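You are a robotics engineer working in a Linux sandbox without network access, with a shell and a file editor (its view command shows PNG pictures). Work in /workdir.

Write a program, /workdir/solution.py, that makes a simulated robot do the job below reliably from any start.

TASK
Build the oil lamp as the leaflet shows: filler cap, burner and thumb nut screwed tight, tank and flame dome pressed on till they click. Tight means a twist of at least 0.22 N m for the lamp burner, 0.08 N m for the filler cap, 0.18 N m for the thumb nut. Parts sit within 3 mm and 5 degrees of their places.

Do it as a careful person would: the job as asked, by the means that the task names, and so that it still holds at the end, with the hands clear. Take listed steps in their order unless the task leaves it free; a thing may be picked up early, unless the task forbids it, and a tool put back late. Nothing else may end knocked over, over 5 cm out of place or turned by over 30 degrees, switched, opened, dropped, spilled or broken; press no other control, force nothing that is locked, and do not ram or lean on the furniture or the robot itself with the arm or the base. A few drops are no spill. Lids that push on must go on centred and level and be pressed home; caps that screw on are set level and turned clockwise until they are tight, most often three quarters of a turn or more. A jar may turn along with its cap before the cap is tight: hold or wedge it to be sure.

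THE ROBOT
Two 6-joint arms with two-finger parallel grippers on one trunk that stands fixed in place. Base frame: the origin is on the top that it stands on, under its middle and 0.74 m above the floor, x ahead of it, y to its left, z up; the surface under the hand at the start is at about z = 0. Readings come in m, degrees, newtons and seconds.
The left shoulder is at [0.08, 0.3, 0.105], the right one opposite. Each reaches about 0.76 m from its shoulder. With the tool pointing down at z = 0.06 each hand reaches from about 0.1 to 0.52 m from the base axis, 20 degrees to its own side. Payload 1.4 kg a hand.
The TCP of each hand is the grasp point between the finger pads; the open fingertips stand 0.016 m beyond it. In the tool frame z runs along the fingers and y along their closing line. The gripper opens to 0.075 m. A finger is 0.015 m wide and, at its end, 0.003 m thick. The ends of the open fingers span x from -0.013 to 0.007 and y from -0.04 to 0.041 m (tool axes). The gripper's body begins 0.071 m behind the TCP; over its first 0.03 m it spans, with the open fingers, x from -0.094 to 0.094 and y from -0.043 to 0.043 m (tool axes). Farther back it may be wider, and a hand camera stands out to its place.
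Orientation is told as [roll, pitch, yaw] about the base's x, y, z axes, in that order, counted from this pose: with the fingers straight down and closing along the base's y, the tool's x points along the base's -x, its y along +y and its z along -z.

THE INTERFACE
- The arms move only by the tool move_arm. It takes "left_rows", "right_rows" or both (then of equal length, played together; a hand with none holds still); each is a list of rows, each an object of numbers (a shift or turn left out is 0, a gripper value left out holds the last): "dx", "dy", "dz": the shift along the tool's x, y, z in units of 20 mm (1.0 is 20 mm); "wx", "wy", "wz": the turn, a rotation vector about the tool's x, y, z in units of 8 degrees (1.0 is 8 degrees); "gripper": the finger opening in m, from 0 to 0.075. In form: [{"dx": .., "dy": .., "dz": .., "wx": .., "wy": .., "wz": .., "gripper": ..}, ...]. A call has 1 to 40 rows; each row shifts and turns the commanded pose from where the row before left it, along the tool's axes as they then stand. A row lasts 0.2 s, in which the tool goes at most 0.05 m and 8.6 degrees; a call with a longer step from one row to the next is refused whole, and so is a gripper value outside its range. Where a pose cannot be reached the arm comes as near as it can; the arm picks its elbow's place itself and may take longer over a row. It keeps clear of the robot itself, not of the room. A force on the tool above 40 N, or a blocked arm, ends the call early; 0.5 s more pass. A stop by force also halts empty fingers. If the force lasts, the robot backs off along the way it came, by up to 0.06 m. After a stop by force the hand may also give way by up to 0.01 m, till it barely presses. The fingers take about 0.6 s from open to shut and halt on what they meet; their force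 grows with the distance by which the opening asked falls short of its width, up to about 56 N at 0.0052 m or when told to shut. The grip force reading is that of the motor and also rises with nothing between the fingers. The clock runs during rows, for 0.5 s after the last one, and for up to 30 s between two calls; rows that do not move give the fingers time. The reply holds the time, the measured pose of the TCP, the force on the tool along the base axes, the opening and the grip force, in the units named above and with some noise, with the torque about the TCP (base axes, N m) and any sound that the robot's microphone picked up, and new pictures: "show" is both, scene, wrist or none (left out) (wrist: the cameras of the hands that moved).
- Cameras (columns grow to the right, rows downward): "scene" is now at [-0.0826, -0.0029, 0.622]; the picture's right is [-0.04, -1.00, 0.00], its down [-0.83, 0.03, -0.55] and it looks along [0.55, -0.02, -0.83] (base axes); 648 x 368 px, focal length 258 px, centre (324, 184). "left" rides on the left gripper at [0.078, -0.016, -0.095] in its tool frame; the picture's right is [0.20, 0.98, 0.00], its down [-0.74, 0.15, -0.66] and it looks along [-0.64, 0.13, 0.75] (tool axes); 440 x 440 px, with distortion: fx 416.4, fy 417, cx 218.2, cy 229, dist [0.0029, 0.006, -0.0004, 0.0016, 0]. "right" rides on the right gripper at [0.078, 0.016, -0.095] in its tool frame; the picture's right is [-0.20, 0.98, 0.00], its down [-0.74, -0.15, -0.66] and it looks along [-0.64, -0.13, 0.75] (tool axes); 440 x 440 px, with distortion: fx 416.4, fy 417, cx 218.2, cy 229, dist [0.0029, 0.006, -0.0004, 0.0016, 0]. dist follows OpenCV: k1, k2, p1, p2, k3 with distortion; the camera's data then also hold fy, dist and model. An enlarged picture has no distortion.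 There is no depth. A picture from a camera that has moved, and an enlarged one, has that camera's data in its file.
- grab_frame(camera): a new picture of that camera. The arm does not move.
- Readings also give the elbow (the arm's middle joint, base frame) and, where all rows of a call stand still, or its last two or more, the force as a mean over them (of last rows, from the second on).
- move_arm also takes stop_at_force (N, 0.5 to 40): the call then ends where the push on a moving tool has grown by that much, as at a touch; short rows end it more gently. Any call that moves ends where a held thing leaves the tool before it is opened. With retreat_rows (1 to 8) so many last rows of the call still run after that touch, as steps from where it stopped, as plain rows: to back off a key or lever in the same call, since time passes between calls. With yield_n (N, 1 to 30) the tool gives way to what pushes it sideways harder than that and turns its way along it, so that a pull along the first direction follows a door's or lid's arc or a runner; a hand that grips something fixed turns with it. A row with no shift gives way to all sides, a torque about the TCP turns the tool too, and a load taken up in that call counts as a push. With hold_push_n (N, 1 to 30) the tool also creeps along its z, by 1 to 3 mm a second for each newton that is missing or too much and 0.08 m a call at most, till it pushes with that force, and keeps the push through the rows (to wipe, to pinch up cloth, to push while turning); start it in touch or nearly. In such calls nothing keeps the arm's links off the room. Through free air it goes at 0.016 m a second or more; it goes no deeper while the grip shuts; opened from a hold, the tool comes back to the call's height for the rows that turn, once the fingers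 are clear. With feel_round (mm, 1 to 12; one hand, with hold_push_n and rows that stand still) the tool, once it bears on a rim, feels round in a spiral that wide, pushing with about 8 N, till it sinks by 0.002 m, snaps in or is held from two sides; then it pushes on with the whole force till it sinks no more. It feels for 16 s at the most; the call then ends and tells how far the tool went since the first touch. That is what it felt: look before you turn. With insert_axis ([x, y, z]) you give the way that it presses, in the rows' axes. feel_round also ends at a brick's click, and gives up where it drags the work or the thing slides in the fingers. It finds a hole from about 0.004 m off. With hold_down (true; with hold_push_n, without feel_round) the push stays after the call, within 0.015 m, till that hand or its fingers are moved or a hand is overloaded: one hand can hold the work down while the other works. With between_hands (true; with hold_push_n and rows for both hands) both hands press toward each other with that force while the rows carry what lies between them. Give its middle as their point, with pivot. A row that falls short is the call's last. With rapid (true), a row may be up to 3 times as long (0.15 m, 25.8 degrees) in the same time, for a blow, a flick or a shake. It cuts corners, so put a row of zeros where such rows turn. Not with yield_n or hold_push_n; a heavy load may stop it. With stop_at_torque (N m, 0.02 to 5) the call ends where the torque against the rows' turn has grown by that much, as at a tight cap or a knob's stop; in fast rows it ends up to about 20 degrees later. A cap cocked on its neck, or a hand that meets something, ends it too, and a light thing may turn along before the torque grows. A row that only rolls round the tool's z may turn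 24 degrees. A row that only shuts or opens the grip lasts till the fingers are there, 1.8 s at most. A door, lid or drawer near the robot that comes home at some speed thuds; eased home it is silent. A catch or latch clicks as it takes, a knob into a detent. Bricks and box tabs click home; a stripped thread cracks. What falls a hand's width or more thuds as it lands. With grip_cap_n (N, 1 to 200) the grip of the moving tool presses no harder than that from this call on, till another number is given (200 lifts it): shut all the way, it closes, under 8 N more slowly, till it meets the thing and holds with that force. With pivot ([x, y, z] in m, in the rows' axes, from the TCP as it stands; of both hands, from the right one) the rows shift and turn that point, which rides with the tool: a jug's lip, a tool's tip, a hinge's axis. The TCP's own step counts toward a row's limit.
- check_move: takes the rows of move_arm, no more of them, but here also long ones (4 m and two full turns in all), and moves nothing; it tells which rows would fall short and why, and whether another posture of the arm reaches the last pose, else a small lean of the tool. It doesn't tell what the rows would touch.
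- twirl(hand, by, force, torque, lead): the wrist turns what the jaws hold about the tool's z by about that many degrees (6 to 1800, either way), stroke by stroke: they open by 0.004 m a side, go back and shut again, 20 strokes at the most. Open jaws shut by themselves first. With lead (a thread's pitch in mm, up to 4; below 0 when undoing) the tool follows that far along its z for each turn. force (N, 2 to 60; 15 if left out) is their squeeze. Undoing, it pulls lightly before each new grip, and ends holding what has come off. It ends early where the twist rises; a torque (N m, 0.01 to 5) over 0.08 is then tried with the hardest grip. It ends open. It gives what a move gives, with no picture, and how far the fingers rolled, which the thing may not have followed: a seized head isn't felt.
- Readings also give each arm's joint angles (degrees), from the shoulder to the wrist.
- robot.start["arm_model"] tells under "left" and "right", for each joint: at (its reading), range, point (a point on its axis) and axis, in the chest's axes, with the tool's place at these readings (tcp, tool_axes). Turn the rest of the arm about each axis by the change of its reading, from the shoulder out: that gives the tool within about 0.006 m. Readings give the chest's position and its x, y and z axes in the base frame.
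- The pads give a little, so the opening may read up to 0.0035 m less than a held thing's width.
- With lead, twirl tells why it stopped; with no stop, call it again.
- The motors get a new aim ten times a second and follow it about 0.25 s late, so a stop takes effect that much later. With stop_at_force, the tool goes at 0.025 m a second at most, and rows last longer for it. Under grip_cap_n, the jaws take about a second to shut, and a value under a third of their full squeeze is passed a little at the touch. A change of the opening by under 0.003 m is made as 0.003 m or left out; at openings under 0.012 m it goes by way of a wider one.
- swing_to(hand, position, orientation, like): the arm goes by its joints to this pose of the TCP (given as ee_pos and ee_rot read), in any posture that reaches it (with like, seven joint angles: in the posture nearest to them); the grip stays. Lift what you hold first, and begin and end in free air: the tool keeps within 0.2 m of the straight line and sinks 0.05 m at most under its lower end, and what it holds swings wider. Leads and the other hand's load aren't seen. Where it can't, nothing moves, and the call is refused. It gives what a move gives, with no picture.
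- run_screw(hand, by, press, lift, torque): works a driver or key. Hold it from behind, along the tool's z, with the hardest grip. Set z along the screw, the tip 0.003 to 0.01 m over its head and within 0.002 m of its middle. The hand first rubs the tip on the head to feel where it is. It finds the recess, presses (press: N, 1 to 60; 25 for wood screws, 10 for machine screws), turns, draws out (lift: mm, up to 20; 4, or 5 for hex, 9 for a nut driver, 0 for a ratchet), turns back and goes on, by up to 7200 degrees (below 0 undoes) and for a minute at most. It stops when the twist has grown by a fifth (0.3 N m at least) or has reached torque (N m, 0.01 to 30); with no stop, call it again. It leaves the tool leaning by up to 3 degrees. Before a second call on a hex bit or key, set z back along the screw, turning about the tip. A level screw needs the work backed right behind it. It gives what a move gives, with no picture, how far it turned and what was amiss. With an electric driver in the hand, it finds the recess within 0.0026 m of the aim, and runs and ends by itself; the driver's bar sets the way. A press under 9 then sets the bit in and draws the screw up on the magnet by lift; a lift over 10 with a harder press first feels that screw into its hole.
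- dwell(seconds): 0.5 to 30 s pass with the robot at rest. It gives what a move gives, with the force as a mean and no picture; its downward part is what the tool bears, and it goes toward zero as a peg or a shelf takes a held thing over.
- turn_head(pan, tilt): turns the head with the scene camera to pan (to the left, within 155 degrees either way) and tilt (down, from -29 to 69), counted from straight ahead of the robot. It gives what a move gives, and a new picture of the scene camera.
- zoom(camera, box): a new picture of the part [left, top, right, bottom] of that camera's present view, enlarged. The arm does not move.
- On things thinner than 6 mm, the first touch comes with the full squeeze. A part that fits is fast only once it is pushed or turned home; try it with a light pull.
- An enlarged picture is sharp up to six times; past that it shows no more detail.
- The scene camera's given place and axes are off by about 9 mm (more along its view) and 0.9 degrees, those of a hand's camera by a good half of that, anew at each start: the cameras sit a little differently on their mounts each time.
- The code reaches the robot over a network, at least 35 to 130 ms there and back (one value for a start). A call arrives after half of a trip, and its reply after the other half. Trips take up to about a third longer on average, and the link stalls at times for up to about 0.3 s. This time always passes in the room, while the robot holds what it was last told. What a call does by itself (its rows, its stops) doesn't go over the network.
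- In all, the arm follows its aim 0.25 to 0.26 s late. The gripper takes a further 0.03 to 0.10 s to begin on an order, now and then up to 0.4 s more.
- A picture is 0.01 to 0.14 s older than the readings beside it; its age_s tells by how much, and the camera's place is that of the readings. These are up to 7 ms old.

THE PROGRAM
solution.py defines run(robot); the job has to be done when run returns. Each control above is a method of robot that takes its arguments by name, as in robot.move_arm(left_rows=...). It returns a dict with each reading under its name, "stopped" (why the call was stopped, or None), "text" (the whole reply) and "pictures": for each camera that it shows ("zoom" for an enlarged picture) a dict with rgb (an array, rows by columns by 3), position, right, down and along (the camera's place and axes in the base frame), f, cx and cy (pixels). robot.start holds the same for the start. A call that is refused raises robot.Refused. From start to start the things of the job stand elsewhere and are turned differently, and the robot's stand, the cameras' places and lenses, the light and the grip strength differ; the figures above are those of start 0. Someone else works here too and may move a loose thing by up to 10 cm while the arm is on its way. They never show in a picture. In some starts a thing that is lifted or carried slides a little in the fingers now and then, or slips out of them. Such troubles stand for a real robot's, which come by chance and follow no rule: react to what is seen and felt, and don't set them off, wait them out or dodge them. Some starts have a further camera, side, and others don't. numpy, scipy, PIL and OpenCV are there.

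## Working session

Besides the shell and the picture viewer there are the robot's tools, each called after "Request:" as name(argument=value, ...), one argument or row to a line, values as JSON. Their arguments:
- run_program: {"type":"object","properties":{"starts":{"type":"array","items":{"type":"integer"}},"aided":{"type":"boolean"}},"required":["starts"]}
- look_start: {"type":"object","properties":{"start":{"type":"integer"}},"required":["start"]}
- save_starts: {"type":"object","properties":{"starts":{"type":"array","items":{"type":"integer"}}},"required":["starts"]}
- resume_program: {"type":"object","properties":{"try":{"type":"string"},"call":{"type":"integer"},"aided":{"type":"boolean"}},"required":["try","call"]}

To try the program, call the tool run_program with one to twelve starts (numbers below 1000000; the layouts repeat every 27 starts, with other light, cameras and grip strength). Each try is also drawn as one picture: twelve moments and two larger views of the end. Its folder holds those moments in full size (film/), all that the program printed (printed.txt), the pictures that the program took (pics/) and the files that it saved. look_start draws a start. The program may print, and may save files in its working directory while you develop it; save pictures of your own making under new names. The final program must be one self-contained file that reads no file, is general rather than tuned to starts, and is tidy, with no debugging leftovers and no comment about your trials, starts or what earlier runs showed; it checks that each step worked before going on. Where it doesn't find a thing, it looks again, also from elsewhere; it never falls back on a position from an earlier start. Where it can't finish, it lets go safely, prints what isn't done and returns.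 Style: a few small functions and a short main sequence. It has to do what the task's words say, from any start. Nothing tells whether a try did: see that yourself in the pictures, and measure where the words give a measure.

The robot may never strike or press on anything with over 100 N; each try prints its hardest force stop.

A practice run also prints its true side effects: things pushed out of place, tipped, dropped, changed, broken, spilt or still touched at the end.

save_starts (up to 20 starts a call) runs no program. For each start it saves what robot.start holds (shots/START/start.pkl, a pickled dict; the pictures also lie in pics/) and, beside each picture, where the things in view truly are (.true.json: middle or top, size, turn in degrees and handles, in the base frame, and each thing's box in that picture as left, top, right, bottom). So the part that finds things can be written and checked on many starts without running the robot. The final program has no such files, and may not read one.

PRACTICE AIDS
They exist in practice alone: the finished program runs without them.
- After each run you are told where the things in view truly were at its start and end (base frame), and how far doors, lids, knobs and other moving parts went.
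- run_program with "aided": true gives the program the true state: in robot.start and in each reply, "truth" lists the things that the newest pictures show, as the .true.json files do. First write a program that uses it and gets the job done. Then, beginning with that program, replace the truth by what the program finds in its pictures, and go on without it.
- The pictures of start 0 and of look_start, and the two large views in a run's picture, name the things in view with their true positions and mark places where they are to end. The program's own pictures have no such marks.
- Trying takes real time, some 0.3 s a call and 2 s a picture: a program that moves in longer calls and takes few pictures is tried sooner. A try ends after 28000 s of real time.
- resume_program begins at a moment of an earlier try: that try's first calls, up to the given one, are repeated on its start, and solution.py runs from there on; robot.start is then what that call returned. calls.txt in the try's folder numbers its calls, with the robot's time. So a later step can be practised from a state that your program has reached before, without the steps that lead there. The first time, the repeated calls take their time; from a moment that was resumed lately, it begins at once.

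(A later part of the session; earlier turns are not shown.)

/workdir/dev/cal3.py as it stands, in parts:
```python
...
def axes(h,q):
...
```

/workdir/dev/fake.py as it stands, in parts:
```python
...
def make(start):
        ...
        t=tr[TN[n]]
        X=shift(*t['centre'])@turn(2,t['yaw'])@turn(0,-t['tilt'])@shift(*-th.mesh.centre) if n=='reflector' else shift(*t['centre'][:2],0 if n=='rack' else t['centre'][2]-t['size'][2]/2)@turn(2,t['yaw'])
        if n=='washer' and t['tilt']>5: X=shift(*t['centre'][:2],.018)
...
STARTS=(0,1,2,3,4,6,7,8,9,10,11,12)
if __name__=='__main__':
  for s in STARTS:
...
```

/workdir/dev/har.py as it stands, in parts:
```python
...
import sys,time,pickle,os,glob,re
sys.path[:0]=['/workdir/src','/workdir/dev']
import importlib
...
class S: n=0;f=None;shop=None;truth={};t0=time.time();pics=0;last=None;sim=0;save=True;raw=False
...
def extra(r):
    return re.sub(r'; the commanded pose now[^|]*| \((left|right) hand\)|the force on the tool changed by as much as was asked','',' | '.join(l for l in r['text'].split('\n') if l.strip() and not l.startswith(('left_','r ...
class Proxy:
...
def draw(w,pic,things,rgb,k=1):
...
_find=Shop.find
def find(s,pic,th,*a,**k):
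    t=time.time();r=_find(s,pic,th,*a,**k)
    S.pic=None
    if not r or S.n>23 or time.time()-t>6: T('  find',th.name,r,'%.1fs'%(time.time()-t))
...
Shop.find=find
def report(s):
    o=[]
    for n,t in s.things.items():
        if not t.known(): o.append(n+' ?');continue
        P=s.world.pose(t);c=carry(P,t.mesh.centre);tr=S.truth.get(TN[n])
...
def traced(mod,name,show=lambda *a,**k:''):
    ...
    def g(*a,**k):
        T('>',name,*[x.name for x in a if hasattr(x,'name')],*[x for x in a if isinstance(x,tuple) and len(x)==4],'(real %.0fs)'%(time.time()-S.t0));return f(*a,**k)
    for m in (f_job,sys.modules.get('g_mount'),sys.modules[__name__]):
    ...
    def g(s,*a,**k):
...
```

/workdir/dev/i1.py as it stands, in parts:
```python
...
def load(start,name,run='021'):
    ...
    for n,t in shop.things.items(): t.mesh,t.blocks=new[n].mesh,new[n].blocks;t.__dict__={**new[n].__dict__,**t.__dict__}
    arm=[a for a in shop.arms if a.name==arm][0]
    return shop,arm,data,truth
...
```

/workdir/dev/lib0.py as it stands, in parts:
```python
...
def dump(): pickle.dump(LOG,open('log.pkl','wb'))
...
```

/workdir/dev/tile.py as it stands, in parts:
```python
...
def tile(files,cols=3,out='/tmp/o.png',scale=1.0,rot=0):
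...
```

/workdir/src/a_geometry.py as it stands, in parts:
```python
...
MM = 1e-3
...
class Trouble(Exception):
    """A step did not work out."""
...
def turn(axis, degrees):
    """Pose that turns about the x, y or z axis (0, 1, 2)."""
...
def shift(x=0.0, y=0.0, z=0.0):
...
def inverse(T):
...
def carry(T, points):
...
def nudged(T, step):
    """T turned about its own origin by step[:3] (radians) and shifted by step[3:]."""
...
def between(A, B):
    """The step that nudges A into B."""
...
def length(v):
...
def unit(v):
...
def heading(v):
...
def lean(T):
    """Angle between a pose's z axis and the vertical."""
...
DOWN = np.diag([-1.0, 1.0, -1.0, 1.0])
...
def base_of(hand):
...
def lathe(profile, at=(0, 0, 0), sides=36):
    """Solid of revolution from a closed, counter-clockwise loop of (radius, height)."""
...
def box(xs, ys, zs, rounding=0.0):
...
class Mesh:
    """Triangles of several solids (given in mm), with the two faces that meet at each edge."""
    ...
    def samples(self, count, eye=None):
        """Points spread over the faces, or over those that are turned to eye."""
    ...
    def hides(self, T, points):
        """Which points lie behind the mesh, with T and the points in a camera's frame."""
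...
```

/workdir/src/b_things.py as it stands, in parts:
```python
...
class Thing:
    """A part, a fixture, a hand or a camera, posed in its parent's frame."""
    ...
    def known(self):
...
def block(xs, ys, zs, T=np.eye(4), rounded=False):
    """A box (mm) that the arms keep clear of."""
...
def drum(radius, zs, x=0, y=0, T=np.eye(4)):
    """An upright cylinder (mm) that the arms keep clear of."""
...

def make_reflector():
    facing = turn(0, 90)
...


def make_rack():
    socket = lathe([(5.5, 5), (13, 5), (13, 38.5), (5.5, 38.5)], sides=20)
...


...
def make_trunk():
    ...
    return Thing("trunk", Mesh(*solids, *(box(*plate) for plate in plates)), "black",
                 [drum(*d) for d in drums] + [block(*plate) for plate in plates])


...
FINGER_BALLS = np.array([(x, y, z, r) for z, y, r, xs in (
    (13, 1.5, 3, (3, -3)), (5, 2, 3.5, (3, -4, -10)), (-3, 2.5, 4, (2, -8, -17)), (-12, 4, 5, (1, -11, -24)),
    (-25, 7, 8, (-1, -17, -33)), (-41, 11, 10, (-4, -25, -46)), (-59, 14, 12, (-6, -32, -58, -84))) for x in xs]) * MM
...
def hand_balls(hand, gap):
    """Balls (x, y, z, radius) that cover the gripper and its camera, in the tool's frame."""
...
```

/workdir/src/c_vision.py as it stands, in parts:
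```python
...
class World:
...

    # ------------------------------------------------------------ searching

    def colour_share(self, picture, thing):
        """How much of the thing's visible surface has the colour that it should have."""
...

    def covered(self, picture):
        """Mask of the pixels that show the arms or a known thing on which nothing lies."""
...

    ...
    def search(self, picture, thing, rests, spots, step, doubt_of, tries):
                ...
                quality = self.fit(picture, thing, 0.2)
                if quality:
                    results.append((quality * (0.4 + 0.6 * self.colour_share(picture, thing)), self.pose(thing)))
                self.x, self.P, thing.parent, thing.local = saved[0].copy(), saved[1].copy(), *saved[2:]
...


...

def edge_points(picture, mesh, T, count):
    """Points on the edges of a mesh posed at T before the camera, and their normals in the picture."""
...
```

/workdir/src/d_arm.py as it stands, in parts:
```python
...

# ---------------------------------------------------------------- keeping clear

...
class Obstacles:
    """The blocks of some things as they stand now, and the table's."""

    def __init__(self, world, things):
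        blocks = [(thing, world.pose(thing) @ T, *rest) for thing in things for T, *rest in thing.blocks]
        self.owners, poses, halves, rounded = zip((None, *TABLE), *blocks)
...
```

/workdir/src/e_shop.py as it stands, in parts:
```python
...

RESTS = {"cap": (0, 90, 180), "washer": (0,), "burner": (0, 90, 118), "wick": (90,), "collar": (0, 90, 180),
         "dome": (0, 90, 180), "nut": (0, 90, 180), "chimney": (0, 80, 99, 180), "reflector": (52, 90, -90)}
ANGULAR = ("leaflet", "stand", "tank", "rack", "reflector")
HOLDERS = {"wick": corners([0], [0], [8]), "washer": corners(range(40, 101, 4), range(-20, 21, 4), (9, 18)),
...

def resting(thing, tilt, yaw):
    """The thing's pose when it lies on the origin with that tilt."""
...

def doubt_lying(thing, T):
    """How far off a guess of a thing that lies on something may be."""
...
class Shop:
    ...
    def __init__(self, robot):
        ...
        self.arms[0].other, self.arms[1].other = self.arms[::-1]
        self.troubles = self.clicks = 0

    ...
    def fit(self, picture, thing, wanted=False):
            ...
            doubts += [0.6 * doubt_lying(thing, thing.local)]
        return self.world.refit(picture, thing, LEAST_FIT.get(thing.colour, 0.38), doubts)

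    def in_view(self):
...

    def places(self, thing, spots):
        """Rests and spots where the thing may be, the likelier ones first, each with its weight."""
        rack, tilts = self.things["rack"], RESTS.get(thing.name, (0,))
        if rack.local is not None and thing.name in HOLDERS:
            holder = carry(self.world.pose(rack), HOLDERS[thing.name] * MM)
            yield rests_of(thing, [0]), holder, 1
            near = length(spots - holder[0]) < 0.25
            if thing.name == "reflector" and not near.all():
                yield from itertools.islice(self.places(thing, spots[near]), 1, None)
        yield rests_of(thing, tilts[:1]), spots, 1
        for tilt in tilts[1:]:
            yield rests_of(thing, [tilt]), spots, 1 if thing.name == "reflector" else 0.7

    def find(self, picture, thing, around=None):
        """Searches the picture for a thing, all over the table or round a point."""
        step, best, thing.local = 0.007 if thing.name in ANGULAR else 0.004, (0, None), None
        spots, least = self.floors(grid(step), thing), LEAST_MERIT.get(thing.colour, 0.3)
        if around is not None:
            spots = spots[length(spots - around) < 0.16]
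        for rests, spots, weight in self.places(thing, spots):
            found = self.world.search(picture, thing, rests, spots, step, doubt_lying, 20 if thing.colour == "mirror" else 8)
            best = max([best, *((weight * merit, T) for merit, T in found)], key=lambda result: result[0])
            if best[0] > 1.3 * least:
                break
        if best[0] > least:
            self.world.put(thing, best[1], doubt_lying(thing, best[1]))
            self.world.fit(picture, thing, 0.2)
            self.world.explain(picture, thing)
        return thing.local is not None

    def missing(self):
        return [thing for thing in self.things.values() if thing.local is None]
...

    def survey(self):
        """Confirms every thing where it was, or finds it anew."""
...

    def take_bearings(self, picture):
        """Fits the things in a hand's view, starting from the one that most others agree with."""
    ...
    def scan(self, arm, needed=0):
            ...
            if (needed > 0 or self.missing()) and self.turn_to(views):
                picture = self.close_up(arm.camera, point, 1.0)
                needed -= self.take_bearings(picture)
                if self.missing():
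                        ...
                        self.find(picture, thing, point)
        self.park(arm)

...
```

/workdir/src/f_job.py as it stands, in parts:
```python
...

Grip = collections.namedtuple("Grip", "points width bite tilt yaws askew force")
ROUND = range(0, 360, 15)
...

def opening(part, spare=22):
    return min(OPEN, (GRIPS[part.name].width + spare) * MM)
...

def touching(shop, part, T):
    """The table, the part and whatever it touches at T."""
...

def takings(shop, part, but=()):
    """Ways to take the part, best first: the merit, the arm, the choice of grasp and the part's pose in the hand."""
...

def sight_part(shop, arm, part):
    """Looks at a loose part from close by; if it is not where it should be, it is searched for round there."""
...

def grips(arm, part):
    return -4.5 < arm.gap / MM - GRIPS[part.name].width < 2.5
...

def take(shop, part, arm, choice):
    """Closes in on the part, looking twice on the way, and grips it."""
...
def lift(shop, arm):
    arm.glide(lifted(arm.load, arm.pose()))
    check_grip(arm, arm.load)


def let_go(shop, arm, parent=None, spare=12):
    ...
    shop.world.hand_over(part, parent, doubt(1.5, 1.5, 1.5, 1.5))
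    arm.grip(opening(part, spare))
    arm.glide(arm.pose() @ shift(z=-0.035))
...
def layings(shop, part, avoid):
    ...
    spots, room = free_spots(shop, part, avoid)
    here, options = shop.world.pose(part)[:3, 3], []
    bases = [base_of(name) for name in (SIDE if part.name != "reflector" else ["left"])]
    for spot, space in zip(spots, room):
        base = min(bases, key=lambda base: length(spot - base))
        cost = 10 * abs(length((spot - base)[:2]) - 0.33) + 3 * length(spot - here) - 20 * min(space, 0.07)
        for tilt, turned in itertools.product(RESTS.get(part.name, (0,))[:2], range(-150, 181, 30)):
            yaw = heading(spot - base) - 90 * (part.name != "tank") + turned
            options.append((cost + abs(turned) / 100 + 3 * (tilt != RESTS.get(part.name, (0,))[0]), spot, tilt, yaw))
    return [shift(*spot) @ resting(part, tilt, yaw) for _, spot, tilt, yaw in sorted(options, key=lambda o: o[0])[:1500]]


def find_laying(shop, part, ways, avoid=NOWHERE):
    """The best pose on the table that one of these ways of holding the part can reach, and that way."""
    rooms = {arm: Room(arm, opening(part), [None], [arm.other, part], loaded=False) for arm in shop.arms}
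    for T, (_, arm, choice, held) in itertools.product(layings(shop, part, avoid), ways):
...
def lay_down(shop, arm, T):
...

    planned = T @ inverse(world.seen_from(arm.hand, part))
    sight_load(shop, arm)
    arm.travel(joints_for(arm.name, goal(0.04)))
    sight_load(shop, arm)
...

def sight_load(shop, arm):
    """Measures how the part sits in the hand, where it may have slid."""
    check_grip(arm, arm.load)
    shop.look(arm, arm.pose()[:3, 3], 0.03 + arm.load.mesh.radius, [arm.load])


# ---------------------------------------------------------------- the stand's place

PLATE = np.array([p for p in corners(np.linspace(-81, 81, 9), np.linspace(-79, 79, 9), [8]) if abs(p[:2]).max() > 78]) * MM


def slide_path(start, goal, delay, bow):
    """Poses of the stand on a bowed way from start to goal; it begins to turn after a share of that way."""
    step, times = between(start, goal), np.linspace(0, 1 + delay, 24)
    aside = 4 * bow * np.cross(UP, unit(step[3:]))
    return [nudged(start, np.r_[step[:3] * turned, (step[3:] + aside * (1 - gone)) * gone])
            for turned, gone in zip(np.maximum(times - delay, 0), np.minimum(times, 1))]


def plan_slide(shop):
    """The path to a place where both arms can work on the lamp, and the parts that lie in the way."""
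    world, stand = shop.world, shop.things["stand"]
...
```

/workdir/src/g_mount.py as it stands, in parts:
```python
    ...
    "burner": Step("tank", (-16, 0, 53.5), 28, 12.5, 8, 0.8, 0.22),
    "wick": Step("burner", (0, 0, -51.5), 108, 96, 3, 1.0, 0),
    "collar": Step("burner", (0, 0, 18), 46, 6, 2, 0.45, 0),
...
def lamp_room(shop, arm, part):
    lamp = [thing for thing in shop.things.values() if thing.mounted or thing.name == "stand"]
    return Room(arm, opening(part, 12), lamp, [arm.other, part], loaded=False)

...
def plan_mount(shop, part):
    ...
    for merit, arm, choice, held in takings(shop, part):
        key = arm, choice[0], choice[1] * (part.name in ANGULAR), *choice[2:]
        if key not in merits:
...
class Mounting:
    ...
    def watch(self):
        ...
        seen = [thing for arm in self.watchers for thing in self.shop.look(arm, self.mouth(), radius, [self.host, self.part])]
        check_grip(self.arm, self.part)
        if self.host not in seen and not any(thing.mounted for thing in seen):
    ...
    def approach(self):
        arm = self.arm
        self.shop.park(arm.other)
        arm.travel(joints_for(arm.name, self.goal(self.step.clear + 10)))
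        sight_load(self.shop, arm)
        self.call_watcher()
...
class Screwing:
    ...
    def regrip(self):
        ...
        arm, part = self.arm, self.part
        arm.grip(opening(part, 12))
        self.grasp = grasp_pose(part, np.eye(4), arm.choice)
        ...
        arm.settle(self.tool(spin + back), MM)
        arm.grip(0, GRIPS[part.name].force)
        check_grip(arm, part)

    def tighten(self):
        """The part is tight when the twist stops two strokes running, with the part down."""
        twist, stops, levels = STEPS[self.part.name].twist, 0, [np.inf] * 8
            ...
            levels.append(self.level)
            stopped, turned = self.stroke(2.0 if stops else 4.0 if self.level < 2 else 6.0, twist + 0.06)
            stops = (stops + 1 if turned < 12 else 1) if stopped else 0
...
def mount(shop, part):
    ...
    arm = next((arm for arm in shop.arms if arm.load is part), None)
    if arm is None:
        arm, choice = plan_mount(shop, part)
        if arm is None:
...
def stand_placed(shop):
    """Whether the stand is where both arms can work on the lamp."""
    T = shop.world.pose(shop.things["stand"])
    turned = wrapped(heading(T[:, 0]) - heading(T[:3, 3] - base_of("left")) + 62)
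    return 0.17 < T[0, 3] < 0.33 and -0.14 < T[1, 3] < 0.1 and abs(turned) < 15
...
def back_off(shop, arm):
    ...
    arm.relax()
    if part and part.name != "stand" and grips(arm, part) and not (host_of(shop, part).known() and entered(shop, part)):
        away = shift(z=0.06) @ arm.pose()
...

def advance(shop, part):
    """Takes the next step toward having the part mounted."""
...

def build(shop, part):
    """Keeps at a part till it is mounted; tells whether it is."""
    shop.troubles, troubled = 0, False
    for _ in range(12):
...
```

```bash
cd /workdir; python3 - <<'E'
def sub(p,*pairs):
    s=open(p).read()
    for a,b in pairs:
        assert s.count(a)==1,(p,a,s.count(a))
        s=s.replace(a,b)
    open(p,'w').write(s)
open('dev/sub.py','w').write('''def sub(p,*pairs):
    p='/workdir/src/'+p;s=open(p).read()
    for a,b in pairs:
        if isinstance(a,tuple):
            assert s.count(a[0])==1,(p,a[0],s.count(a[0]))
            i=s.index(a[0]);j=s.index(a[1],i+1) if a[1] else len(s);s=s[:i]+b+s[j:]
        else:
            assert s.count(a)==1,(p,a,s.count(a))
            s=s.replace(a,b)
    open(p,'w').write(s)
''')
E
mkdir -p bak; cp -r src bak/src_021; python3 - <<'E'
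import sys;sys.path.insert(0,'/workdir/dev')
from sub import sub
sub('b_things.py',
(('def make_reflector','def make_rack'),'''DISH = turn(0, 90) @ shift(0, -0.0069)
SLEEVE = [lathe([(4.25, 0), (7.75, 0), (7.75, 48.1), (4.25, 48.1)], sides=4), box((-6, 6), (-29.6, -7), (0.1, 3.4))]


def make_reflector():
    facing = turn(0, 90)
    dish = lathe([(0, 29.3), (25, 31.1), (50, 36.5), (50, 37.6), (25, 32.2), (0, 30.4)], (0, -6.9, 0), 24)
    return Thing("reflector", Mesh(*SLEEVE, placed(facing, dish)), "mirror",
                 [block((-8, 8), (-8, 8), (0, 48)), drum(50, (35, 38), T=DISH), drum(35, (29, 35), T=DISH)])


'''),
('''                 [drum(*d) for d in drums] + [block(*plate) for plate in plates])''',
'''                 [drum(r + 5, *rest) for r, *rest in drums]
                 + [block((14, 106), (y - 108, y + 108), (0, 18)) for y in (-300, 300)])'''))
sub('c_vision.py',
('''    # ------------------------------------------------------------ searching
''','''    def respin(self, picture, thing):
        """The reflector's dish looks alike at every turn: takes the turn at which the sleeve shows best, and tells how well."""
        start, sleeve, options = self.seen_from(thing.parent, thing), Mesh(*SLEEVE), []
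        self.x = self.x.copy()
        self.x[thing.slot] = 0
        for angle in range(-60, 61, 5):
            thing.local = start @ DISH @ turn(2, angle) @ inverse(DISH)
            T = self.seen_from(picture.camera, thing)
            points, normals = edge_points(picture, sleeve, T, 150)
            seen = self.in_sight(picture, carry(T, points))
            suits = match(picture, picture.pixels(carry(T, points[seen])), normals[seen], 1.5) if seen.any() else 0
            options.append((np.sqrt(seen.mean()) * (suits - 0.1) - abs(angle) / 1500, angle, thing.local))
        score, angle, thing.local = max(options, key=lambda option: option[0])
        if angle:
            self.loosen(thing, doubt(3, 3, 1, 1))
            self.fit(picture, thing, 0.2)
        return score

    # ------------------------------------------------------------ searching
'''),
('''                if quality:
                    results.append(''','''                if quality > 0.35 and thing.name == "reflector":
                    quality += self.respin(picture, thing)
                if quality and plausible(thing.mesh, T, self.pose(thing)):
                    results.append('''),
('''def edge_points(picture, mesh''','''def plausible(mesh, guess, fitted):
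    """Whether a fitted pose still rests about as the guess did."""
    sunk = carry(guess, mesh.points)[:, 2].min() - carry(fitted, mesh.points)[:, 2].min()
    return abs(sunk) < 0.012 and length(guess[2, :3] - fitted[2, :3]) < 0.3


def edge_points(picture, mesh'''))
sub('e_shop.py',
(('RESTS = {','ANGULAR ='),'''UPRIGHT, LYING, INVERTED = (0, 0), (90, 0), (180, 0)
RESTS = {  # tilt and roll of the ways in which a part may lie, the usual one first
    **dict.fromkeys(("cap", "collar", "dome", "nut"), (UPRIGHT, LYING, INVERTED)),
    **dict.fromkeys(("leaflet", "stand", "rack", "tank", "washer"), (UPRIGHT,)),
    "burner": (UPRIGHT, LYING, (118, 0)), "wick": (LYING,), "chimney": (UPRIGHT, (80, 0), (99, 0), INVERTED),
    "reflector": ((52, 0), (90, 46.6), (90, -46.6), LYING, (-90, 0)),
}
'''),
(('def resting(','def doubt_lying'),'''def resting(thing, rest, yaw):
    """The thing's pose when it lies on the origin in that way."""
    T = turn(2, yaw) @ turn(0, -rest[0]) @ turn(2, rest[1])
    x, y, _ = carry(T, thing.mesh.centre) * (rest != UPRIGHT)
    return shift(-x, -y, -carry(T, thing.mesh.points)[:, 2].min()) @ T


def poses_of(thing, rest):
    yaws = range(0, 360, 10) if thing.name in ANGULAR else range(0, 360, 15) if rest[0] % 180 else [0]
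    return [resting(thing, rest, yaw) for yaw in yaws]


'''),
('''        return self.world.refit(picture, thing, LEAST_FIT.get(thing.colour, 0.38), doubts)
''','''        quality = self.world.refit(picture, thing, LEAST_FIT.get(thing.colour, 0.38), doubts)
        if quality and wanted and thing.name == "reflector":
            self.world.respin(picture, thing)
        return quality
'''),
(('    def places(','    def missing'),'''    def places(self, thing, spots):
        """Poses and spots where the thing may be, the likelier ones first, each with its weight."""
        rack = self.things["rack"]
        if rack.known() and thing.name in HOLDERS:
            holder = carry(self.world.pose(rack), HOLDERS[thing.name] * MM)
            yield poses_of(thing, UPRIGHT), holder, 1
            near = length(spots - holder[0]) < 0.25
            if thing.name == "reflector" and near.sum() < 0.5 * len(spots):
                yield from itertools.islice(self.places(thing, spots[near]), 1, None)
        for rest in RESTS[thing.name]:
            yield poses_of(thing, rest), spots, 1 if rest == RESTS[thing.name][0] or thing.name == "reflector" else 0.8

    def find(self, picture, thing, around=None):
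        """Searches the picture for a thing: all over the table till it is plainly found, or round a point in every pose."""
        step, best, thing.local = 0.007 if thing.name in ANGULAR else 0.004, (0, None), None
        spots, least = self.floors(grid(step), thing), LEAST_MERIT.get(thing.colour, 0.3)
        if around is not None:
            spots = spots[length((spots - around)[:, :2]) < 0.16]
        for poses, spots, weight in self.places(thing, spots):
            found = self.world.search(picture, thing, poses, spots, step, doubt_lying, 16 if thing.colour == "mirror" else 8)
            best = max([best, *((weight * merit, T) for merit, T in found)], key=lambda result: result[0])
            if best[0] > 1.3 * least and around is None:
                break
        if best[0] > least:
            self.world.put(thing, best[1], doubt_lying(thing, best[1]))
            self.world.fit(picture, thing, 0.2)
            self.world.explain(picture, thing)
        return thing.known()

'''),
(('    def survey(','    def take_bearings'),'''    def review(self, picture, around=None, doubtful=()):
        """Confirms the loose things that a picture should show and searches it for the others; gives those that are gone."""
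        lost = {}
        for thing in self.in_view():
            if thing.known() and thing.parent is None and thing.name != "rack" and self.shows(picture, thing):
                if thing in doubtful or not self.fit(picture, thing, True):
                    lost[thing], thing.local = self.world.pose(thing), None
        self.explain(picture)
        for thing in self.missing():
            self.find(picture, thing, lost[thing][:3, 3] if thing in lost and around is not None else around)
        return {thing: T for thing, T in lost.items() if not thing.known()}

    def survey(self):
        """Clears the head's view of the table and reviews that."""
        self.park(*self.arms)
        picture = self.overview()
        self.take_bearings(picture)
        self.review(picture)
        if not self.top.known() and self.things["rack"].known():
            self.measure_top(picture)

    def peer(self, arm, point, doubtful=()):
        """Reviews a hand's whole view, and the head's if something is gone; tells whether it gave bearings."""
        picture = self.close_up(arm.camera, point, 1.0)
        agreed = self.take_bearings(picture)
        gone = self.review(picture, point, doubtful)
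        for thing, T in gone.items():
            self.world.put(thing, T, doubt_lying(thing, T))
        if gone:
            self.survey()
        return agreed

    def inspect(self, thing):
        """Looks at a loose thing and its neighbours from the side; if in doubt it is found afresh."""
        T = self.world.pose(thing)
        middle, views = carry(T, thing.mesh.centre), []
        for arm in self.arms:
            def worth(way):
                angle = -way @ T[:3, 2] if thing.name == "reflector" else -abs(way[2] + 0.7)
                return 10 * angle - 15 * length(middle - base_of(arm.name))

            views += self.viewpoints(Room(arm, but=[arm.other]), middle, (0.24, 0.3, 0.36), [thing], worth)
        arm = self.turn_to(views)
        if arm:
            self.peer(arm, middle, [thing] * (self.troubles > 0 or lean(T) > 15))

    def shows(self, picture, thing):
        """Whether much of the thing would show in the picture, and large enough."""
        T = self.world.seen_from(picture.camera, thing)
        points = carry(T, thing.mesh.samples(100, inverse(T)[:3, 3]))
        near = picture.camera is self.head or length(T[:3, 3]) < 0.45
        return near and self.world.in_sight(picture, points).sum() > 0.5 * np.sum(~thing.mesh.hides(T, points))

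'''),
(('                picture = self.close_up(arm.camera, point, 1.0)\n                needed','        self.park(arm)'),'''                needed -= self.peer(arm, point)
'''),
('self.troubles = self.clicks = 0','self.troubles, self.clicks, self.grasps = 0, 0, []'))
sub('f_job.py',
(('Grip = coll','PAD = '),'''Grip = collections.namedtuple("Grip", "frames width bite tilt force askews cost", defaults=((0,), 0))
Choice = collections.namedtuple("Choice", "grip frame tilt askew")


def across(*points, yaws=range(0, 360, 15)):
    """Frames at these points (mm) for the pads to bear on, closing along their y axes."""
    return [shift(*np.multiply(point, MM)) @ turn(2, yaw) for point in points for yaw in yaws]


RIM = [DISH @ turn(2, angle) @ shift(0.042, 0, 0.0353) @ turn(1, 78) @ turn(2, yaw)
       for angle in range(0, 360, 30) for yaw in (90, -90)]
ASKEW = (0, -10, 10, -20, 20)
GRIPS = {  # where the pads bear, the width there and how far they reach down (mm), best tilt, squeeze (N)
    "stand": [Grip(across((42, -32, 19), (-42, -32, 19), yaws=(0, 180)), 65.6, 10, 0, 200)],
    "tank": [Grip(across((0, 0, 34), yaws=(0, 180)), 58, 22, 0, 200, ASKEW)],
    "cap": [Grip(across((0, 0, 9)), 24.8, 11, 10, 30)],
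    "washer": [Grip(across((0, 0, 2.4)), 50, 2.8, 0, 15)],
    "burner": [Grip(across((0, 0, 12)), 44, 14, 10, 30)],
    "wick": [Grip(across((0, 0, 98)), 9.1, 7, 25, 15)],
    "collar": [Grip(across((0, 0, 12)), 58, 13, 15, 30)],
    "dome": [Grip(across((0, 0, 21.5)), 36, 9, 15, 200)],
    "reflector": [Grip(across((0, 0, 39), yaws=(90, -90)), 15.5, 16, 60, 200, ASKEW),
                  Grip(across((0, 0, 45), yaws=(90, -90)), 15.5, 16, 60, 200, ASKEW, 1.5),
                  Grip(RIM, 1.1, 10, 0, 200, ASKEW, 3)],
    "nut": [Grip(across((0, 0, 9.5)), 25.6, 10, 30, 30)],
    "chimney": [Grip(across((0, 0, 141)), 39.8, 26, 42, 30)],
}
'''),
(('def opening(','def touching'),'''def opening(grip, spare=22):
    return min(OPEN, (grip.width + spare) * MM)


def tilted(T, choice):
    return T @ choice.frame @ turn(1, -choice.tilt) @ turn(0, choice.askew)


def grasp_pose(part, T, choice):
    """The tool's pose for holding the part, which is at T."""
    tool = tilted(T, choice) @ DOWN
    heights = PAD @ tool[2, :3]
    bite = min(choice.grip.bite * MM, 1.35 * (tool[2, 3] - carry(T, part.mesh.points)[:, 2].min()))
    return tool @ shift(*-PAD[heights < heights.min() + bite].mean(0))


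def squeezed(part, held, choice):
    """The part's pose in the hand once the pads have centred it."""
    point = choice.frame[:3, 3]
    normal = choice.frame[:3, 1] if part.name in ANGULAR else unit(held[1, :3] * (1, 1, 0))
    lever = np.cross(held[:3, :3] @ normal, (0, 1, 0))
    out = nudged(held, np.r_[unit(lever) * np.arcsin(min(length(lever), 1)), 0, 0, 0])
    out[:3, 3] += carry(held, point) * (1, 0, 1) - carry(out, point)
    return out


'''),
(('def takings(','def sight_part'),'''def choices(part, T):
    """Grasps from above in which the fingers meet nothing of the part but what they grip; each with its cost."""
    own = Obstacles(None, [part])
    for grip in GRIPS[part.name]:
        thin = grip.width < 5
        shut = hand_balls("left", opening(grip, 16 if thin else 3))[:2 * len(FINGER_BALLS)]
        for choice in itertools.product([grip], grip.frames, range(-45, 46, 15) if thin else range(-130, 131, 5), grip.askews):
            choice = Choice(*choice)
            _, sideways, upward, _ = tilted(T, choice)[2]
            if upward > 0.45 and (thin or abs(sideways) < 0.45):
                tool = grasp_pose(part, T, choice)
                held = squeezed(part, inverse(tool) @ T, choice)
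                if np.min(own.gaps(carry(inverse(held), shut[:, :3]))[1:] - shut[:, 3]) > -MM:
                    cost = grip.cost + abs(choice.tilt - grip.tilt) / 5 + abs(choice.askew) / 3 + 10 * abs(sideways) * (not thin)
                    yield cost, choice, tool, held


def takings(shop, part, but=()):
    """Ways to take the part, best first: the merit, the arm, the choice of grasp and the part's pose in the hand."""
    T, options = shop.world.pose(part), []
    near = touching(shop, part, T)
    rooms = {grip.width: [Room(arm, opening(grip), near, [arm.other, *but]) for arm in shop.arms] for grip in GRIPS[part.name]}
    for cost, choice, tool, held in choices(part, T):
        for room in rooms[choice.grip.width]:
            ease = room.ease(tool, tool @ BACK, lifted(part, tool))
            if ease > 0:
                tried = sum(np.exp(-length(between(tool, old) * (2, 2, 2, 30, 30, 30)) ** 2)
                            for arm, old in shop.grasps if arm is room.arm)
                options.append((ease - cost - 6 * tried, room.arm, choice, held))
    return sorted(options, key=lambda option: -option[0])


'''),
(('def grips(','def take('),'''def grips(arm):
    return -4.5 < arm.gap / MM - arm.choice.grip.width < 2.5


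def check_grip(arm):
    if not grips(arm):
        raise Trouble(f"the {arm.name} hand has no proper grip")


'''),
('''    shop.park(arm.other)
    arm.grip(opening(part))
''','''    arm.choice = choice
    shop.grasps.append((arm, goal()))
    shop.park(arm.other)
    arm.grip(opening(choice.grip))
'''),
('''    arm.grip(0, GRIPS[part.name].force)
    check_grip(arm, part)
    world.put(part, squeezed(part, world.seen_from(arm.hand, part)), doubt(1.5, 1.5, 0.7, 0.7), arm.hand)
    arm.load, arm.choice = part, choice
''','''    arm.grip(0, choice.grip.force)
    check_grip(arm)
    world.put(part, squeezed(part, world.seen_from(arm.hand, part), choice), doubt(1.5, 1.5, 0.7, 0.7), arm.hand)
    arm.load = part
'''),
('''    arm.glide(lifted(arm.load, arm.pose()))
    check_grip(arm, arm.load)
''','''    arm.glide(lifted(arm.load, arm.pose()))
    sight_load(shop, arm)
'''),
('arm.grip(opening(part, spare))','arm.grip(opening(arm.choice.grip, spare))'),
('''        for tilt, turned in itertools.product(RESTS.get(part.name, (0,))[:2], range(-150, 181, 30)):
            yaw = heading(spot - base) - 90 * (part.name != "tank") + turned
            options.append((cost + abs(turned) / 100 + 3 * (tilt != RESTS.get(part.name, (0,))[0]), spot, tilt, yaw))
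    return [shift(*spot) @ resting(part, tilt, yaw) for _, spot, tilt, yaw in sorted(options, key=lambda o: o[0])[:1500]]
''','''        for rank, turned in itertools.product(range(len(rests)), range(-150, 181, 30)):
            yaw = heading(spot - base) - 90 * (part.name != "tank") + turned
            options.append((cost + abs(turned) / 100 + 3 * rank, spot, rests[rank], yaw))
    return [shift(*spot) @ resting(part, rest, yaw) for _, spot, rest, yaw in sorted(options, key=lambda option: option[0])]
'''),
('''    here, options = shop.world.pose(part)[:3, 3], []
    bases''','''    here, options = shop.world.pose(part)[:3, 3], []
    rests = RESTS[part.name][:1 if part.name == "reflector" else 2]
    bases'''),
('rooms = {arm: Room(arm, opening(part), [None]','rooms = {arm: Room(arm, opening(GRIPS[part.name][0]), [None]'),
('''    planned = T @ inverse(world.seen_from(arm.hand, part))
    sight_load(shop, arm)
''','''    planned = T @ inverse(world.seen_from(arm.hand, part))
'''),
(('def sight_load','# ------'),'''def sight_load(shop, arm):
    """Measures how the part sits in the hand, where it may have slid or swung round."""
    world, part = shop.world, arm.load
    check_grip(arm)
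    if part in shop.look(arm, arm.pose()[:3, 3], 0.03 + part.mesh.radius, [part]):
        return
    picture, held = shop.close_up(arm.camera, arm.pose()[:3, 3], 1.0), world.seen_from(arm.hand, part)
    pivot, options = shift(*carry(held, arm.choice.frame[:3, 3])), [(LEAST_MERIT.get(part.colour, 0.3), held)]
    for angle in range(-90, 91, 15):
        saved = world.x.copy(), world.P.copy()
        world.put(part, pivot @ turn(1, angle) @ inverse(pivot) @ held, SLIDES[1], arm.hand)
        options.append((world.fit(picture, part, 0.2) * world.colour_share(picture, part), world.seen_from(arm.hand, part)))
        world.x, world.P = saved
    best = max(options, key=lambda option: option[0])[1]
    world.put(part, best, SLIDES[1], arm.hand)
    if best is held and arm.choice.grip.width < 5:
        arm.load = part.local = None
        raise Trouble(f"the {part.name} is not in the grip")


'''))
sub('d_arm.py',
('''    """The blocks of some things as they stand now, and the table's."""''','''    """The table's block and those of some things, as they stand in the world or else in their own frames."""'''),
('blocks = [(thing, world.pose(thing) @ T, *rest)','blocks = [(thing, world.pose(thing) @ T if world else T, *rest)'))
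sub('g_mount.py',
('(0, 0, -51.5), 108, 96, 3','(0, 0, -49.7), 106, 94, 2'),
('Room(arm, opening(part, 12), lamp','Room(arm, opening(GRIPS[part.name][0], 12), lamp'),
('key = arm, choice[0], choice[1] * (part.name in ANGULAR), *choice[2:]','key = arm, id(choice.frame) * (part.name in ANGULAR), choice.tilt, choice.askew'),
('check_grip(self.arm, self.part)','check_grip(self.arm)'),
('arm.grip(opening(part, 12))','arm.grip(opening(arm.choice.grip, 12))'),
('''        arm.grip(0, GRIPS[part.name].force)
        check_grip(arm, part)''','''        arm.grip(0, arm.choice.grip.force)
        check_grip(arm)'''),
('twist + 0.06','twist + 0.11'),
('grips(arm, part) and','grips(arm) and'),
('''    if arm is None:
        arm, choice = plan_mount''','''    if arm is None:
        arm, choice = plan_mount'''),
(('def advance(','def build('),'''def sight(shop, thing):
    """Makes sure of a loose thing's place, looking from elsewhere if need be."""
    if thing.known():
        shop.inspect(thing)
    for arm in shop.arms:
        if not thing.known():
            shop.scan(arm)
    if not thing.known():
        raise Trouble(f"the {thing.name} is not to be seen")


def advance(shop, part):
    """Takes the next step toward having the part mounted."""
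    stand = shop.things["stand"]
    for arm in shop.arms:
        if arm.load:
            sight_load(shop, arm)
            return mount(shop, part) if arm.load is part and stand_placed(shop) else unload(shop, arm)
    if not stand_placed(shop):
        sight(shop, stand)
        return place_stand(shop)
    sight(shop, part)
    return mount(shop, part) if stand_placed(shop) else None


'''),
('''    T = shop.world.pose(shop.things["stand"])
    turned''','''    if not shop.things["stand"].known():
        return False
    T = shop.world.pose(shop.things["stand"])
    turned'''),
('shop.troubles, troubled = 0, False','shop.troubles, shop.grasps, troubled = 0, [], False'))
E
sed -i "s/\*\[x for x in a if isinstance(x,tuple) and len(x)==4\]/*[ch(x) for x in a if isinstance(x,Choice)]/" dev/har.py
cat >> dev/har.py <<'E'
def ch(c): return 'w%.0f f%d t%d a%d'%(c.grip.width,[i for i,f in enumerate(c.grip.frames) if f is c.frame or np.allclose(f,c.frame)][0],c.tilt,c.askew)
_rec=g_mount.recover
def recover(shop):
    r=shop.robot;shop.robot=None;pickle.dump((shop,dict(S.truth)),open('trouble%03d.pkl'%S.n,'wb'));shop.robot=r
    return _rec(shop)
g_mount.recover=recover
_review=Shop.review
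def review(s,pic,*a,**k):
    data=S.data;w=pickle.dumps(s.world) if pic.camera.name!='scene' else None;n=len(FINDS);gone=_review(s,pic,*a,**k)
    if len(FINDS)>n and w:
        T('  #%d review'%S.n,'gone',[t.name for t in gone],report(s,FINDS[n:]))
        Image.fromarray(draw(s.world,pic,[(t,1) for t in s.in_view()],data['rgb'])).save('v%03d_review.jpg'%S.n,quality=88)
        pickle.dump((w,pic.camera.name,data,dict(S.truth)),open('review%03d.pkl'%S.n,'wb'))
    return gone
Shop.review=review;FINDS=[]
E
python3 - <<'E'
p='/workdir/dev/har.py';s=open(p).read()
s=s.replace("    t=time.time();r=_find(s,pic,th,*a,**k)\n","    t=time.time();r=_find(s,pic,th,*a,**k);FINDS.append(th.name)\n")
s=s.replace("def report(s):\n    o=[]\n    for n,t in s.things.items():\n","def report(s,only=None):\n    o=[]\n    for n,t in s.things.items():\n        if only and n not in only or t.mounted: continue\n")
s=s.replace("r'; the commanded pose now[^|]*|","r'stops so far[^|]*|; the commanded pose (is )?now[^|]*|")
open(p,'w').write(s)
E
cat > dev/i3.py <<'E'
from i1 import *
fs=[]
for s in (1,2,3,4,7,10):
    for n in('reflector','reflector2'):
        shop,arm,data,truth=load(s,n);shop.grasps=[];t0=time.time()
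        th=shop.things['reflector'];pic=Picture(arm.camera,data[0]);shop.take_bearings(pic);mid=carry(shop.world.pose(th),th.mesh.centre)
        gone=shop.review(pic,mid,[th]);t=truth.get('tin reflector')
        pic=Picture(arm.camera,data[1]);q=0
        if th.known():
            P0=shop.world.pose(th);q=shop.fit(pic,th,True);P=shop.world.pose(th)
            print(s,n,[g.name for g in gone],'q%.2f'%q,'lean %.0f yaw %.0f roll %.0f'%(lean(P),heading(P[:,2])-90,np.degrees(np.arcsin(P[2,0]))),'first yaw %.0f'%(heading(P0[:,2])-90),t and (t['tilt'],t['yaw']),'%.1fs'%(time.time()-t0))
        else: print(s,n,'not found')
        f='/tmp/r%d%s.jpg'%(s,n[9:]);Image.fromarray(draw(shop.world,pic,[(th,q)],data[1]['rgb'])).save(f);fs.append(f)
os.system('python3 /workdir/dev/tile.py -c 4 -s 0.7 -o /tmp/a.jpg '+' '.join(fs))
E
mkdir -p /tmp/w; cd /tmp/w; python3 /workdir/dev/i3.py
```

```text
Traceback (most recent call last):
  File "/workdir/dev/i3.py", line 6, in <module>
    th=shop.things['reflector'];pic=Picture(arm.camera,data[0]);shop.take_bearings(pic);mid=carry(shop.world.pose(th),th.mesh.centre)
                                                                ~~~~~~~~~~~~~~~~~~^^^^^
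  File "/workdir/dev/har.py", line 99, in take_bearings
    x=s.world.x;data=S.data;ok=_bear(s,pic);w=s.world;sv=w.x,w.P;FITS.clear()
                     ^^^^^^
AttributeError: type object 'S' has no attribute 'data'
```

View /tmp/a.jpg

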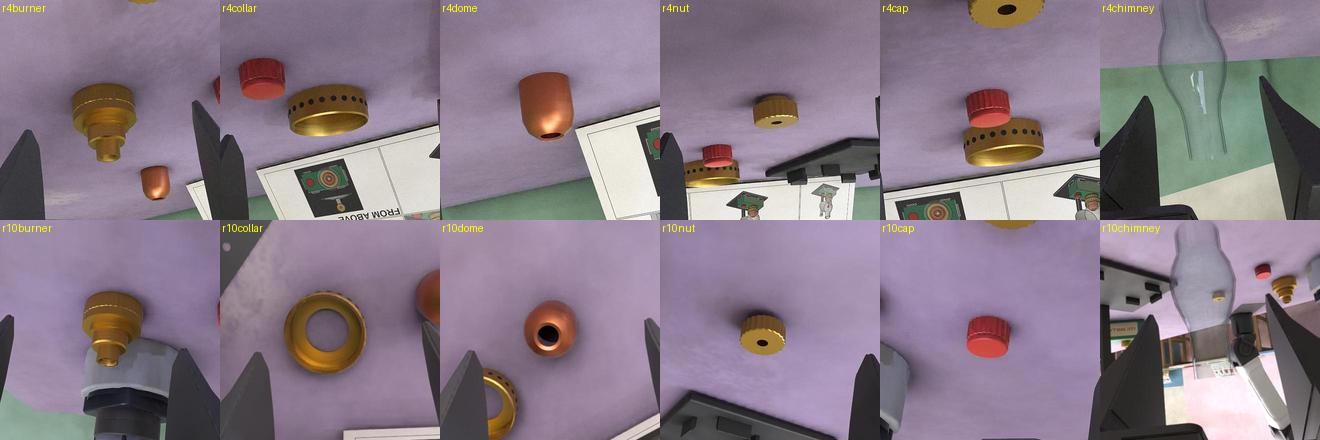

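```bash
cd /workdir; sed -i 's/    arm=\[a for a in shop.arms if a.name==arm\]\[0\]/    arm=[a for a in shop.arms if a.name==arm][0];S.data=data[0];S.truth=truth;shop.grasps=[]/' dev/i1.py; cd /tmp/w; python3 /workdir/dev/i3.py 2>&1 | tail -20
```

```text
1 reflector [] q0.54 lean 52 yaw -36 roll -0 first yaw -36 (52, -36.0) 14.9s
1 reflector2 [] q0.69 lean 92 yaw 57 roll 38 first yaw 57 (52, -36.0) 14.0s
2 reflector [] q0.68 lean 89 yaw 70 roll 46 first yaw 70 (90, 68.0) 16.7s
2 reflector2 [] q0.66 lean 84 yaw -104 roll -45 first yaw -104 (90, 68.0) 16.3s
3 reflector [] q0.68 lean 52 yaw -97 roll -0 first yaw -96 (52, -97.0) 13.1s
3 reflector2 ['wick'] q0.71 lean 57 yaw -130 roll -17 first yaw -127 (52, -97.0) 13.9s
4 reflector [] q0.56 lean 51 yaw -209 roll -0 first yaw -209 (52, 153.0) 13.7s
4 reflector2 [] q0.55 lean 51 yaw -209 roll -1 first yaw -209 (52, 153.0) 13.5s
7 reflector [] q0.55 lean 53 yaw -55 roll -1 first yaw -55 (52, -54.0) 14.0s
7 reflector2 [] q0.69 lean 52 yaw -56 roll -1 first yaw -56 (52, -54.0) 13.9s
10 reflector [] q0.66 lean 51 yaw -96 roll -1 first yaw -96 (52, -96.0) 15.8s
10 reflector2 [] q0.72 lean 52 yaw -103 roll -5 first yaw -104 (52, -96.0) 15.6s
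```

```bash
cd /workdir; python3 - <<'E'
import sys;sys.path.insert(0,'/workdir/dev')
from sub import sub
sub('c_vision.py',('- abs(angle) / 1500, angle','- 0.02 * bool(angle) - abs(angle) / 1500, angle'))
sub('e_shop.py',
('''                angle = -way @ T[:3, 2] if thing.name == "reflector" else -abs(way[2] + 0.7)
''','''                _, behind, above = -way @ T[:3, :3]
                angle = min(behind + 0.3, 0) + 0.5 * above if thing.name == "reflector" else -abs(way[2] + 0.7)
'''),
('1 if rest == RESTS[thing.name][0] or thing.name == "reflector" else 0.8','1 if rest == RESTS[thing.name][0] else 0.85'))
E
cat > dev/i4.py <<'E'
from i1 import *
import har
for s in (1,2,3,4,7,10):
    o=[]
    for n in ('stand','tank','cap','washer','burner','wick','collar','dome','nut','chimney'):
        try: shop,arm,data,truth=load(s,n)
        except FileNotFoundError: continue
        th=shop.things[n];pic=Picture(arm.camera,data[0]);ok=shop.take_bearings(pic);mid=carry(shop.world.pose(th),th.mesh.centre)
        old={t:carry(shop.world.pose(t),t.mesh.centre) for t in shop.in_view()};har.FINDS.clear();S.n=s*100+len(o)
        gone=shop.review(pic,mid)
        for f in har.FINDS:
            t=shop.things[f];o.append('%s%s@%d:%s %s'%(n,'' if ok else '(nb)',S.n,f,'GONE' if not t.known() else 'new' if t not in old else '%.0fmm L%.0f'%(1e3*length(carry(shop.world.pose(t),t.mesh.centre)-old[t]),lean(shop.world.pose(t)))))
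    print(s,'; '.join(o))
E
cd /tmp/w; rm -f *; time python3 /workdir/dev/i4.py 2>&1 | tail -20
```

```text
1 cap@100:burner 8mm L0; burner@101:burner 8mm L0
2 tank@200:reflector 20mm L44
3 cap@300:collar 155mm L163; collar@301:collar 80mm L0; dome@302:collar 80mm L0; nut@303:collar 80mm L0
4 cap@400:burner 19mm L0; burner@401:burner 18mm L0; nut@402:burner 18mm L0
7 
10 
real	2m30.976s
user	4m46.490s
sys	0m0.224s
```

```bash
cd /tmp/w; python3 /workdir/dev/tile.py -c 3 -s 1 -o /tmp/a.jpg v300_review.jpg v200_review.jpg v100_review.jpg
```

```text
(no output)
```

View /tmp/a.jpg

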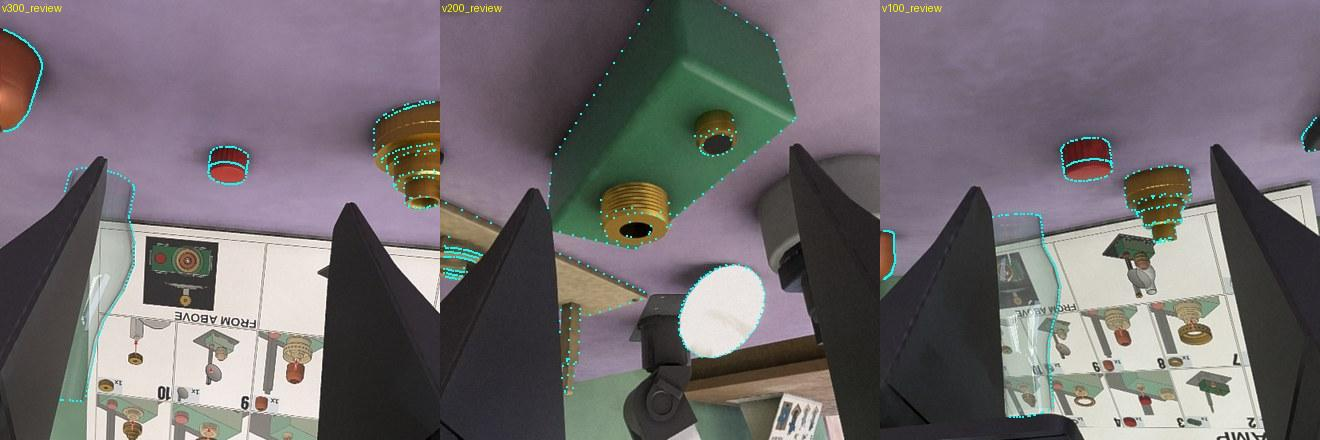

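```bash
cd /workdir; python3 - <<'E'
import sys;sys.path.insert(0,'/workdir/dev')
from sub import sub
sub('c_vision.py',(('    def colour_share','    def covered'),'''    def showing(self, picture, thing):
        """Pixels that show the thing, and which share they are of all that it turns to the camera."""
        T = self.seen_from(picture.camera, thing)
        points = carry(T, thing.mesh.samples(150, inverse(T)[:3, 3]))
        seen = self.in_sight(picture, points)
        return picture.pixels(points[seen]), seen.sum() / max(np.sum(~thing.mesh.hides(T, points)), 1)

    def colour_share(self, picture, thing):
        """How much of the thing shows with the colour that it should have."""
        uv, share = self.showing(picture, thing)
        return picture.read(picture.likeness(thing.colour), uv).mean() * min(share / 0.6, 1) if len(uv) else 0.0

'''))
sub('e_shop.py',
(('    def shows(','    def take_bearings'),'''    def shows(self, picture, thing):
        """Whether much of the thing would show in the picture, and large enough."""
        near = picture.camera is self.head or length(self.world.seen_from(picture.camera, thing)[:3, 3]) < 0.45
        return near and self.world.showing(picture, thing)[1] > 0.5

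'''),
('''        for poses, spots, weight in self.places(thing, spots):
''','''        others = Obstacles(self.world, [other for other in self.in_view() if other.parent is None and other.name != "rack"])
        for poses, spots, weight in self.places(thing, spots):
'''),
('''            best = max([best, *((weight * merit, T) for merit, T in found)], key''','''            found = [(weight * merit, T) for merit, T in found
                     if np.mean(others.gaps(carry(T, thing.mesh.samples(100)))[1:].min(0, initial=1) < -3 * MM) < 0.08]
            best = max([best, *found], key'''))
E
python3 - <<'E'
p='/workdir/dev/fake.py';s=open(p).read()
s=s.replace("turn(0,-t['tilt'])@shift(*-th","turn(0,-t['tilt'])@turn(2,-46.6*(t['tilt']==90))@shift(*-th")
s=s[:s.index("if __name__")]+'''def place(shop,spot=(.25,0,0)):
    w=shop.world;spot=np.array(spot);st=shop.things['stand'];w.put(st,shift(*spot)@turn(2,heading(spot-base_of('left'))-62),doubt())
def seat(shop,names):
    for n in names:
        t=shop.things[n];shop.world.put(t,shift(*np.multiply(STEPS[n].seat,MM)),doubt(),host_of(shop,t));t.mounted=True
if __name__=='__main__':
  for s in STARTS:
    shop=make(s);place(shop);seat(shop,list(STEPS)[:7]);th=shop.things['reflector'];t=time.time();W=takings(shop,th);t1=time.time()-t
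    o=[s,'roll %.0f'%np.degrees(np.arcsin(shop.world.pose(th)[2,0])),'sleeve',sum(w[2].grip.width>5 for w in W),'rim',sum(w[2].grip.width<5 for w in W),W and '%.1f %s %s'%(W[0][0],W[0][1].name,ch(W[0][2])),'%.1fs'%t1]
    t=time.time();a,c=plan_mount(shop,th);o+=['| direct',a and a.name+' '+ch(c),'%.1fs'%(time.time()-t)]
    t=time.time()
    try: X,a,c=find_laying(shop,th,W[:40]);o+=['| lay',X[:2,3]*1e3,a.name,ch(c)]
    except Trouble as e: o+=[e]
    print(*o,'%.1fs'%(time.time()-t))
'''
open(p,'w').write(s)
E
cd /tmp/w; export OMP_NUM_THREADS=1 OPENBLAS_NUM_THREADS=1; time python3 /workdir/dev/fake.py 2>&1 | tail -20
```

```text
0 roll 0 sleeve 136 rim 67 12.0 left w1 f4 t0 a0 0.7s | direct left w16 f0 t30 a-20 0.8s | lay [287.3 547.7] left w1 f4 t15 a0 0.4s
1 roll 0 sleeve 31 rim 2 13.0 left w16 f0 t70 a0 0.3s | direct left w16 f0 t65 a0 0.3s | lay [231.4 585.7] left w16 f0 t70 a0 0.1s
2 roll 47 sleeve 0 rim 5 -1.3 left w1 f23 t15 a20 0.2s | direct None 0.2s no way to move the reflector 0.2s
3 roll 0 sleeve 1 rim 3 2.7 left w1 f4 t30 a-10 0.3s | direct None 0.3s | lay [231.4 585.7] left w16 f0 t85 a10 0.1s
4 roll 0 sleeve 132 rim 30 11.2 left w1 f6 t0 a0 0.7s | direct left w16 f0 t60 a0 0.9s | lay [283.1 559.5] left w16 f0 t60 a0 0.1s
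6 roll 0 sleeve 66 rim 17 12.0 left w1 f4 t0 a0 0.4s | direct left w16 f0 t60 a10 0.5s | lay [231.4 585.7] left w16 f0 t60 a10 0.1s
7 roll 0 sleeve 78 rim 0 14.4 left w16 f0 t60 a0 0.5s | direct left w16 f0 t60 a0 0.6s | lay [231.4 585.7] left w16 f0 t60 a0 0.1s
8 roll 0 sleeve 82 rim 54 12.0 left w1 f6 t0 a0 0.6s | direct left w1 f6 t-30 a-20 0.7s | lay [284.5 541.9] left w1 f4 t-15 a0 1.0s
9 roll 0 sleeve 113 rim 24 11.3 left w1 f7 t0 a0 0.6s | direct left w16 f0 t45 a0 0.7s | lay [361.1 455.7] left w16 f0 t50 a0 0.1s
10 roll 0 sleeve 7 rim 0 7.8 left w16 f0 t85 a0 0.2s | direct None 0.3s | lay [386.9 403.8] left w16 f0 t85 a0 0.1s
11 roll 0 sleeve 28 rim 8 12.0 left w16 f0 t75 a0 0.3s | direct left w16 f0 t65 a-10 0.4s | lay [361.1 455.7] left w16 f0 t75 a0 0.1s
12 roll 0 sleeve 81 rim 23 12.0 left w1 f7 t0 a0 0.8s | direct left w1 f7 t45 a0 0.8s | lay [378.6 387. ] left w1 f7 t45 a0 0.3s
real	0m15.189s
user	0m15.079s
sys	0m0.084s
```

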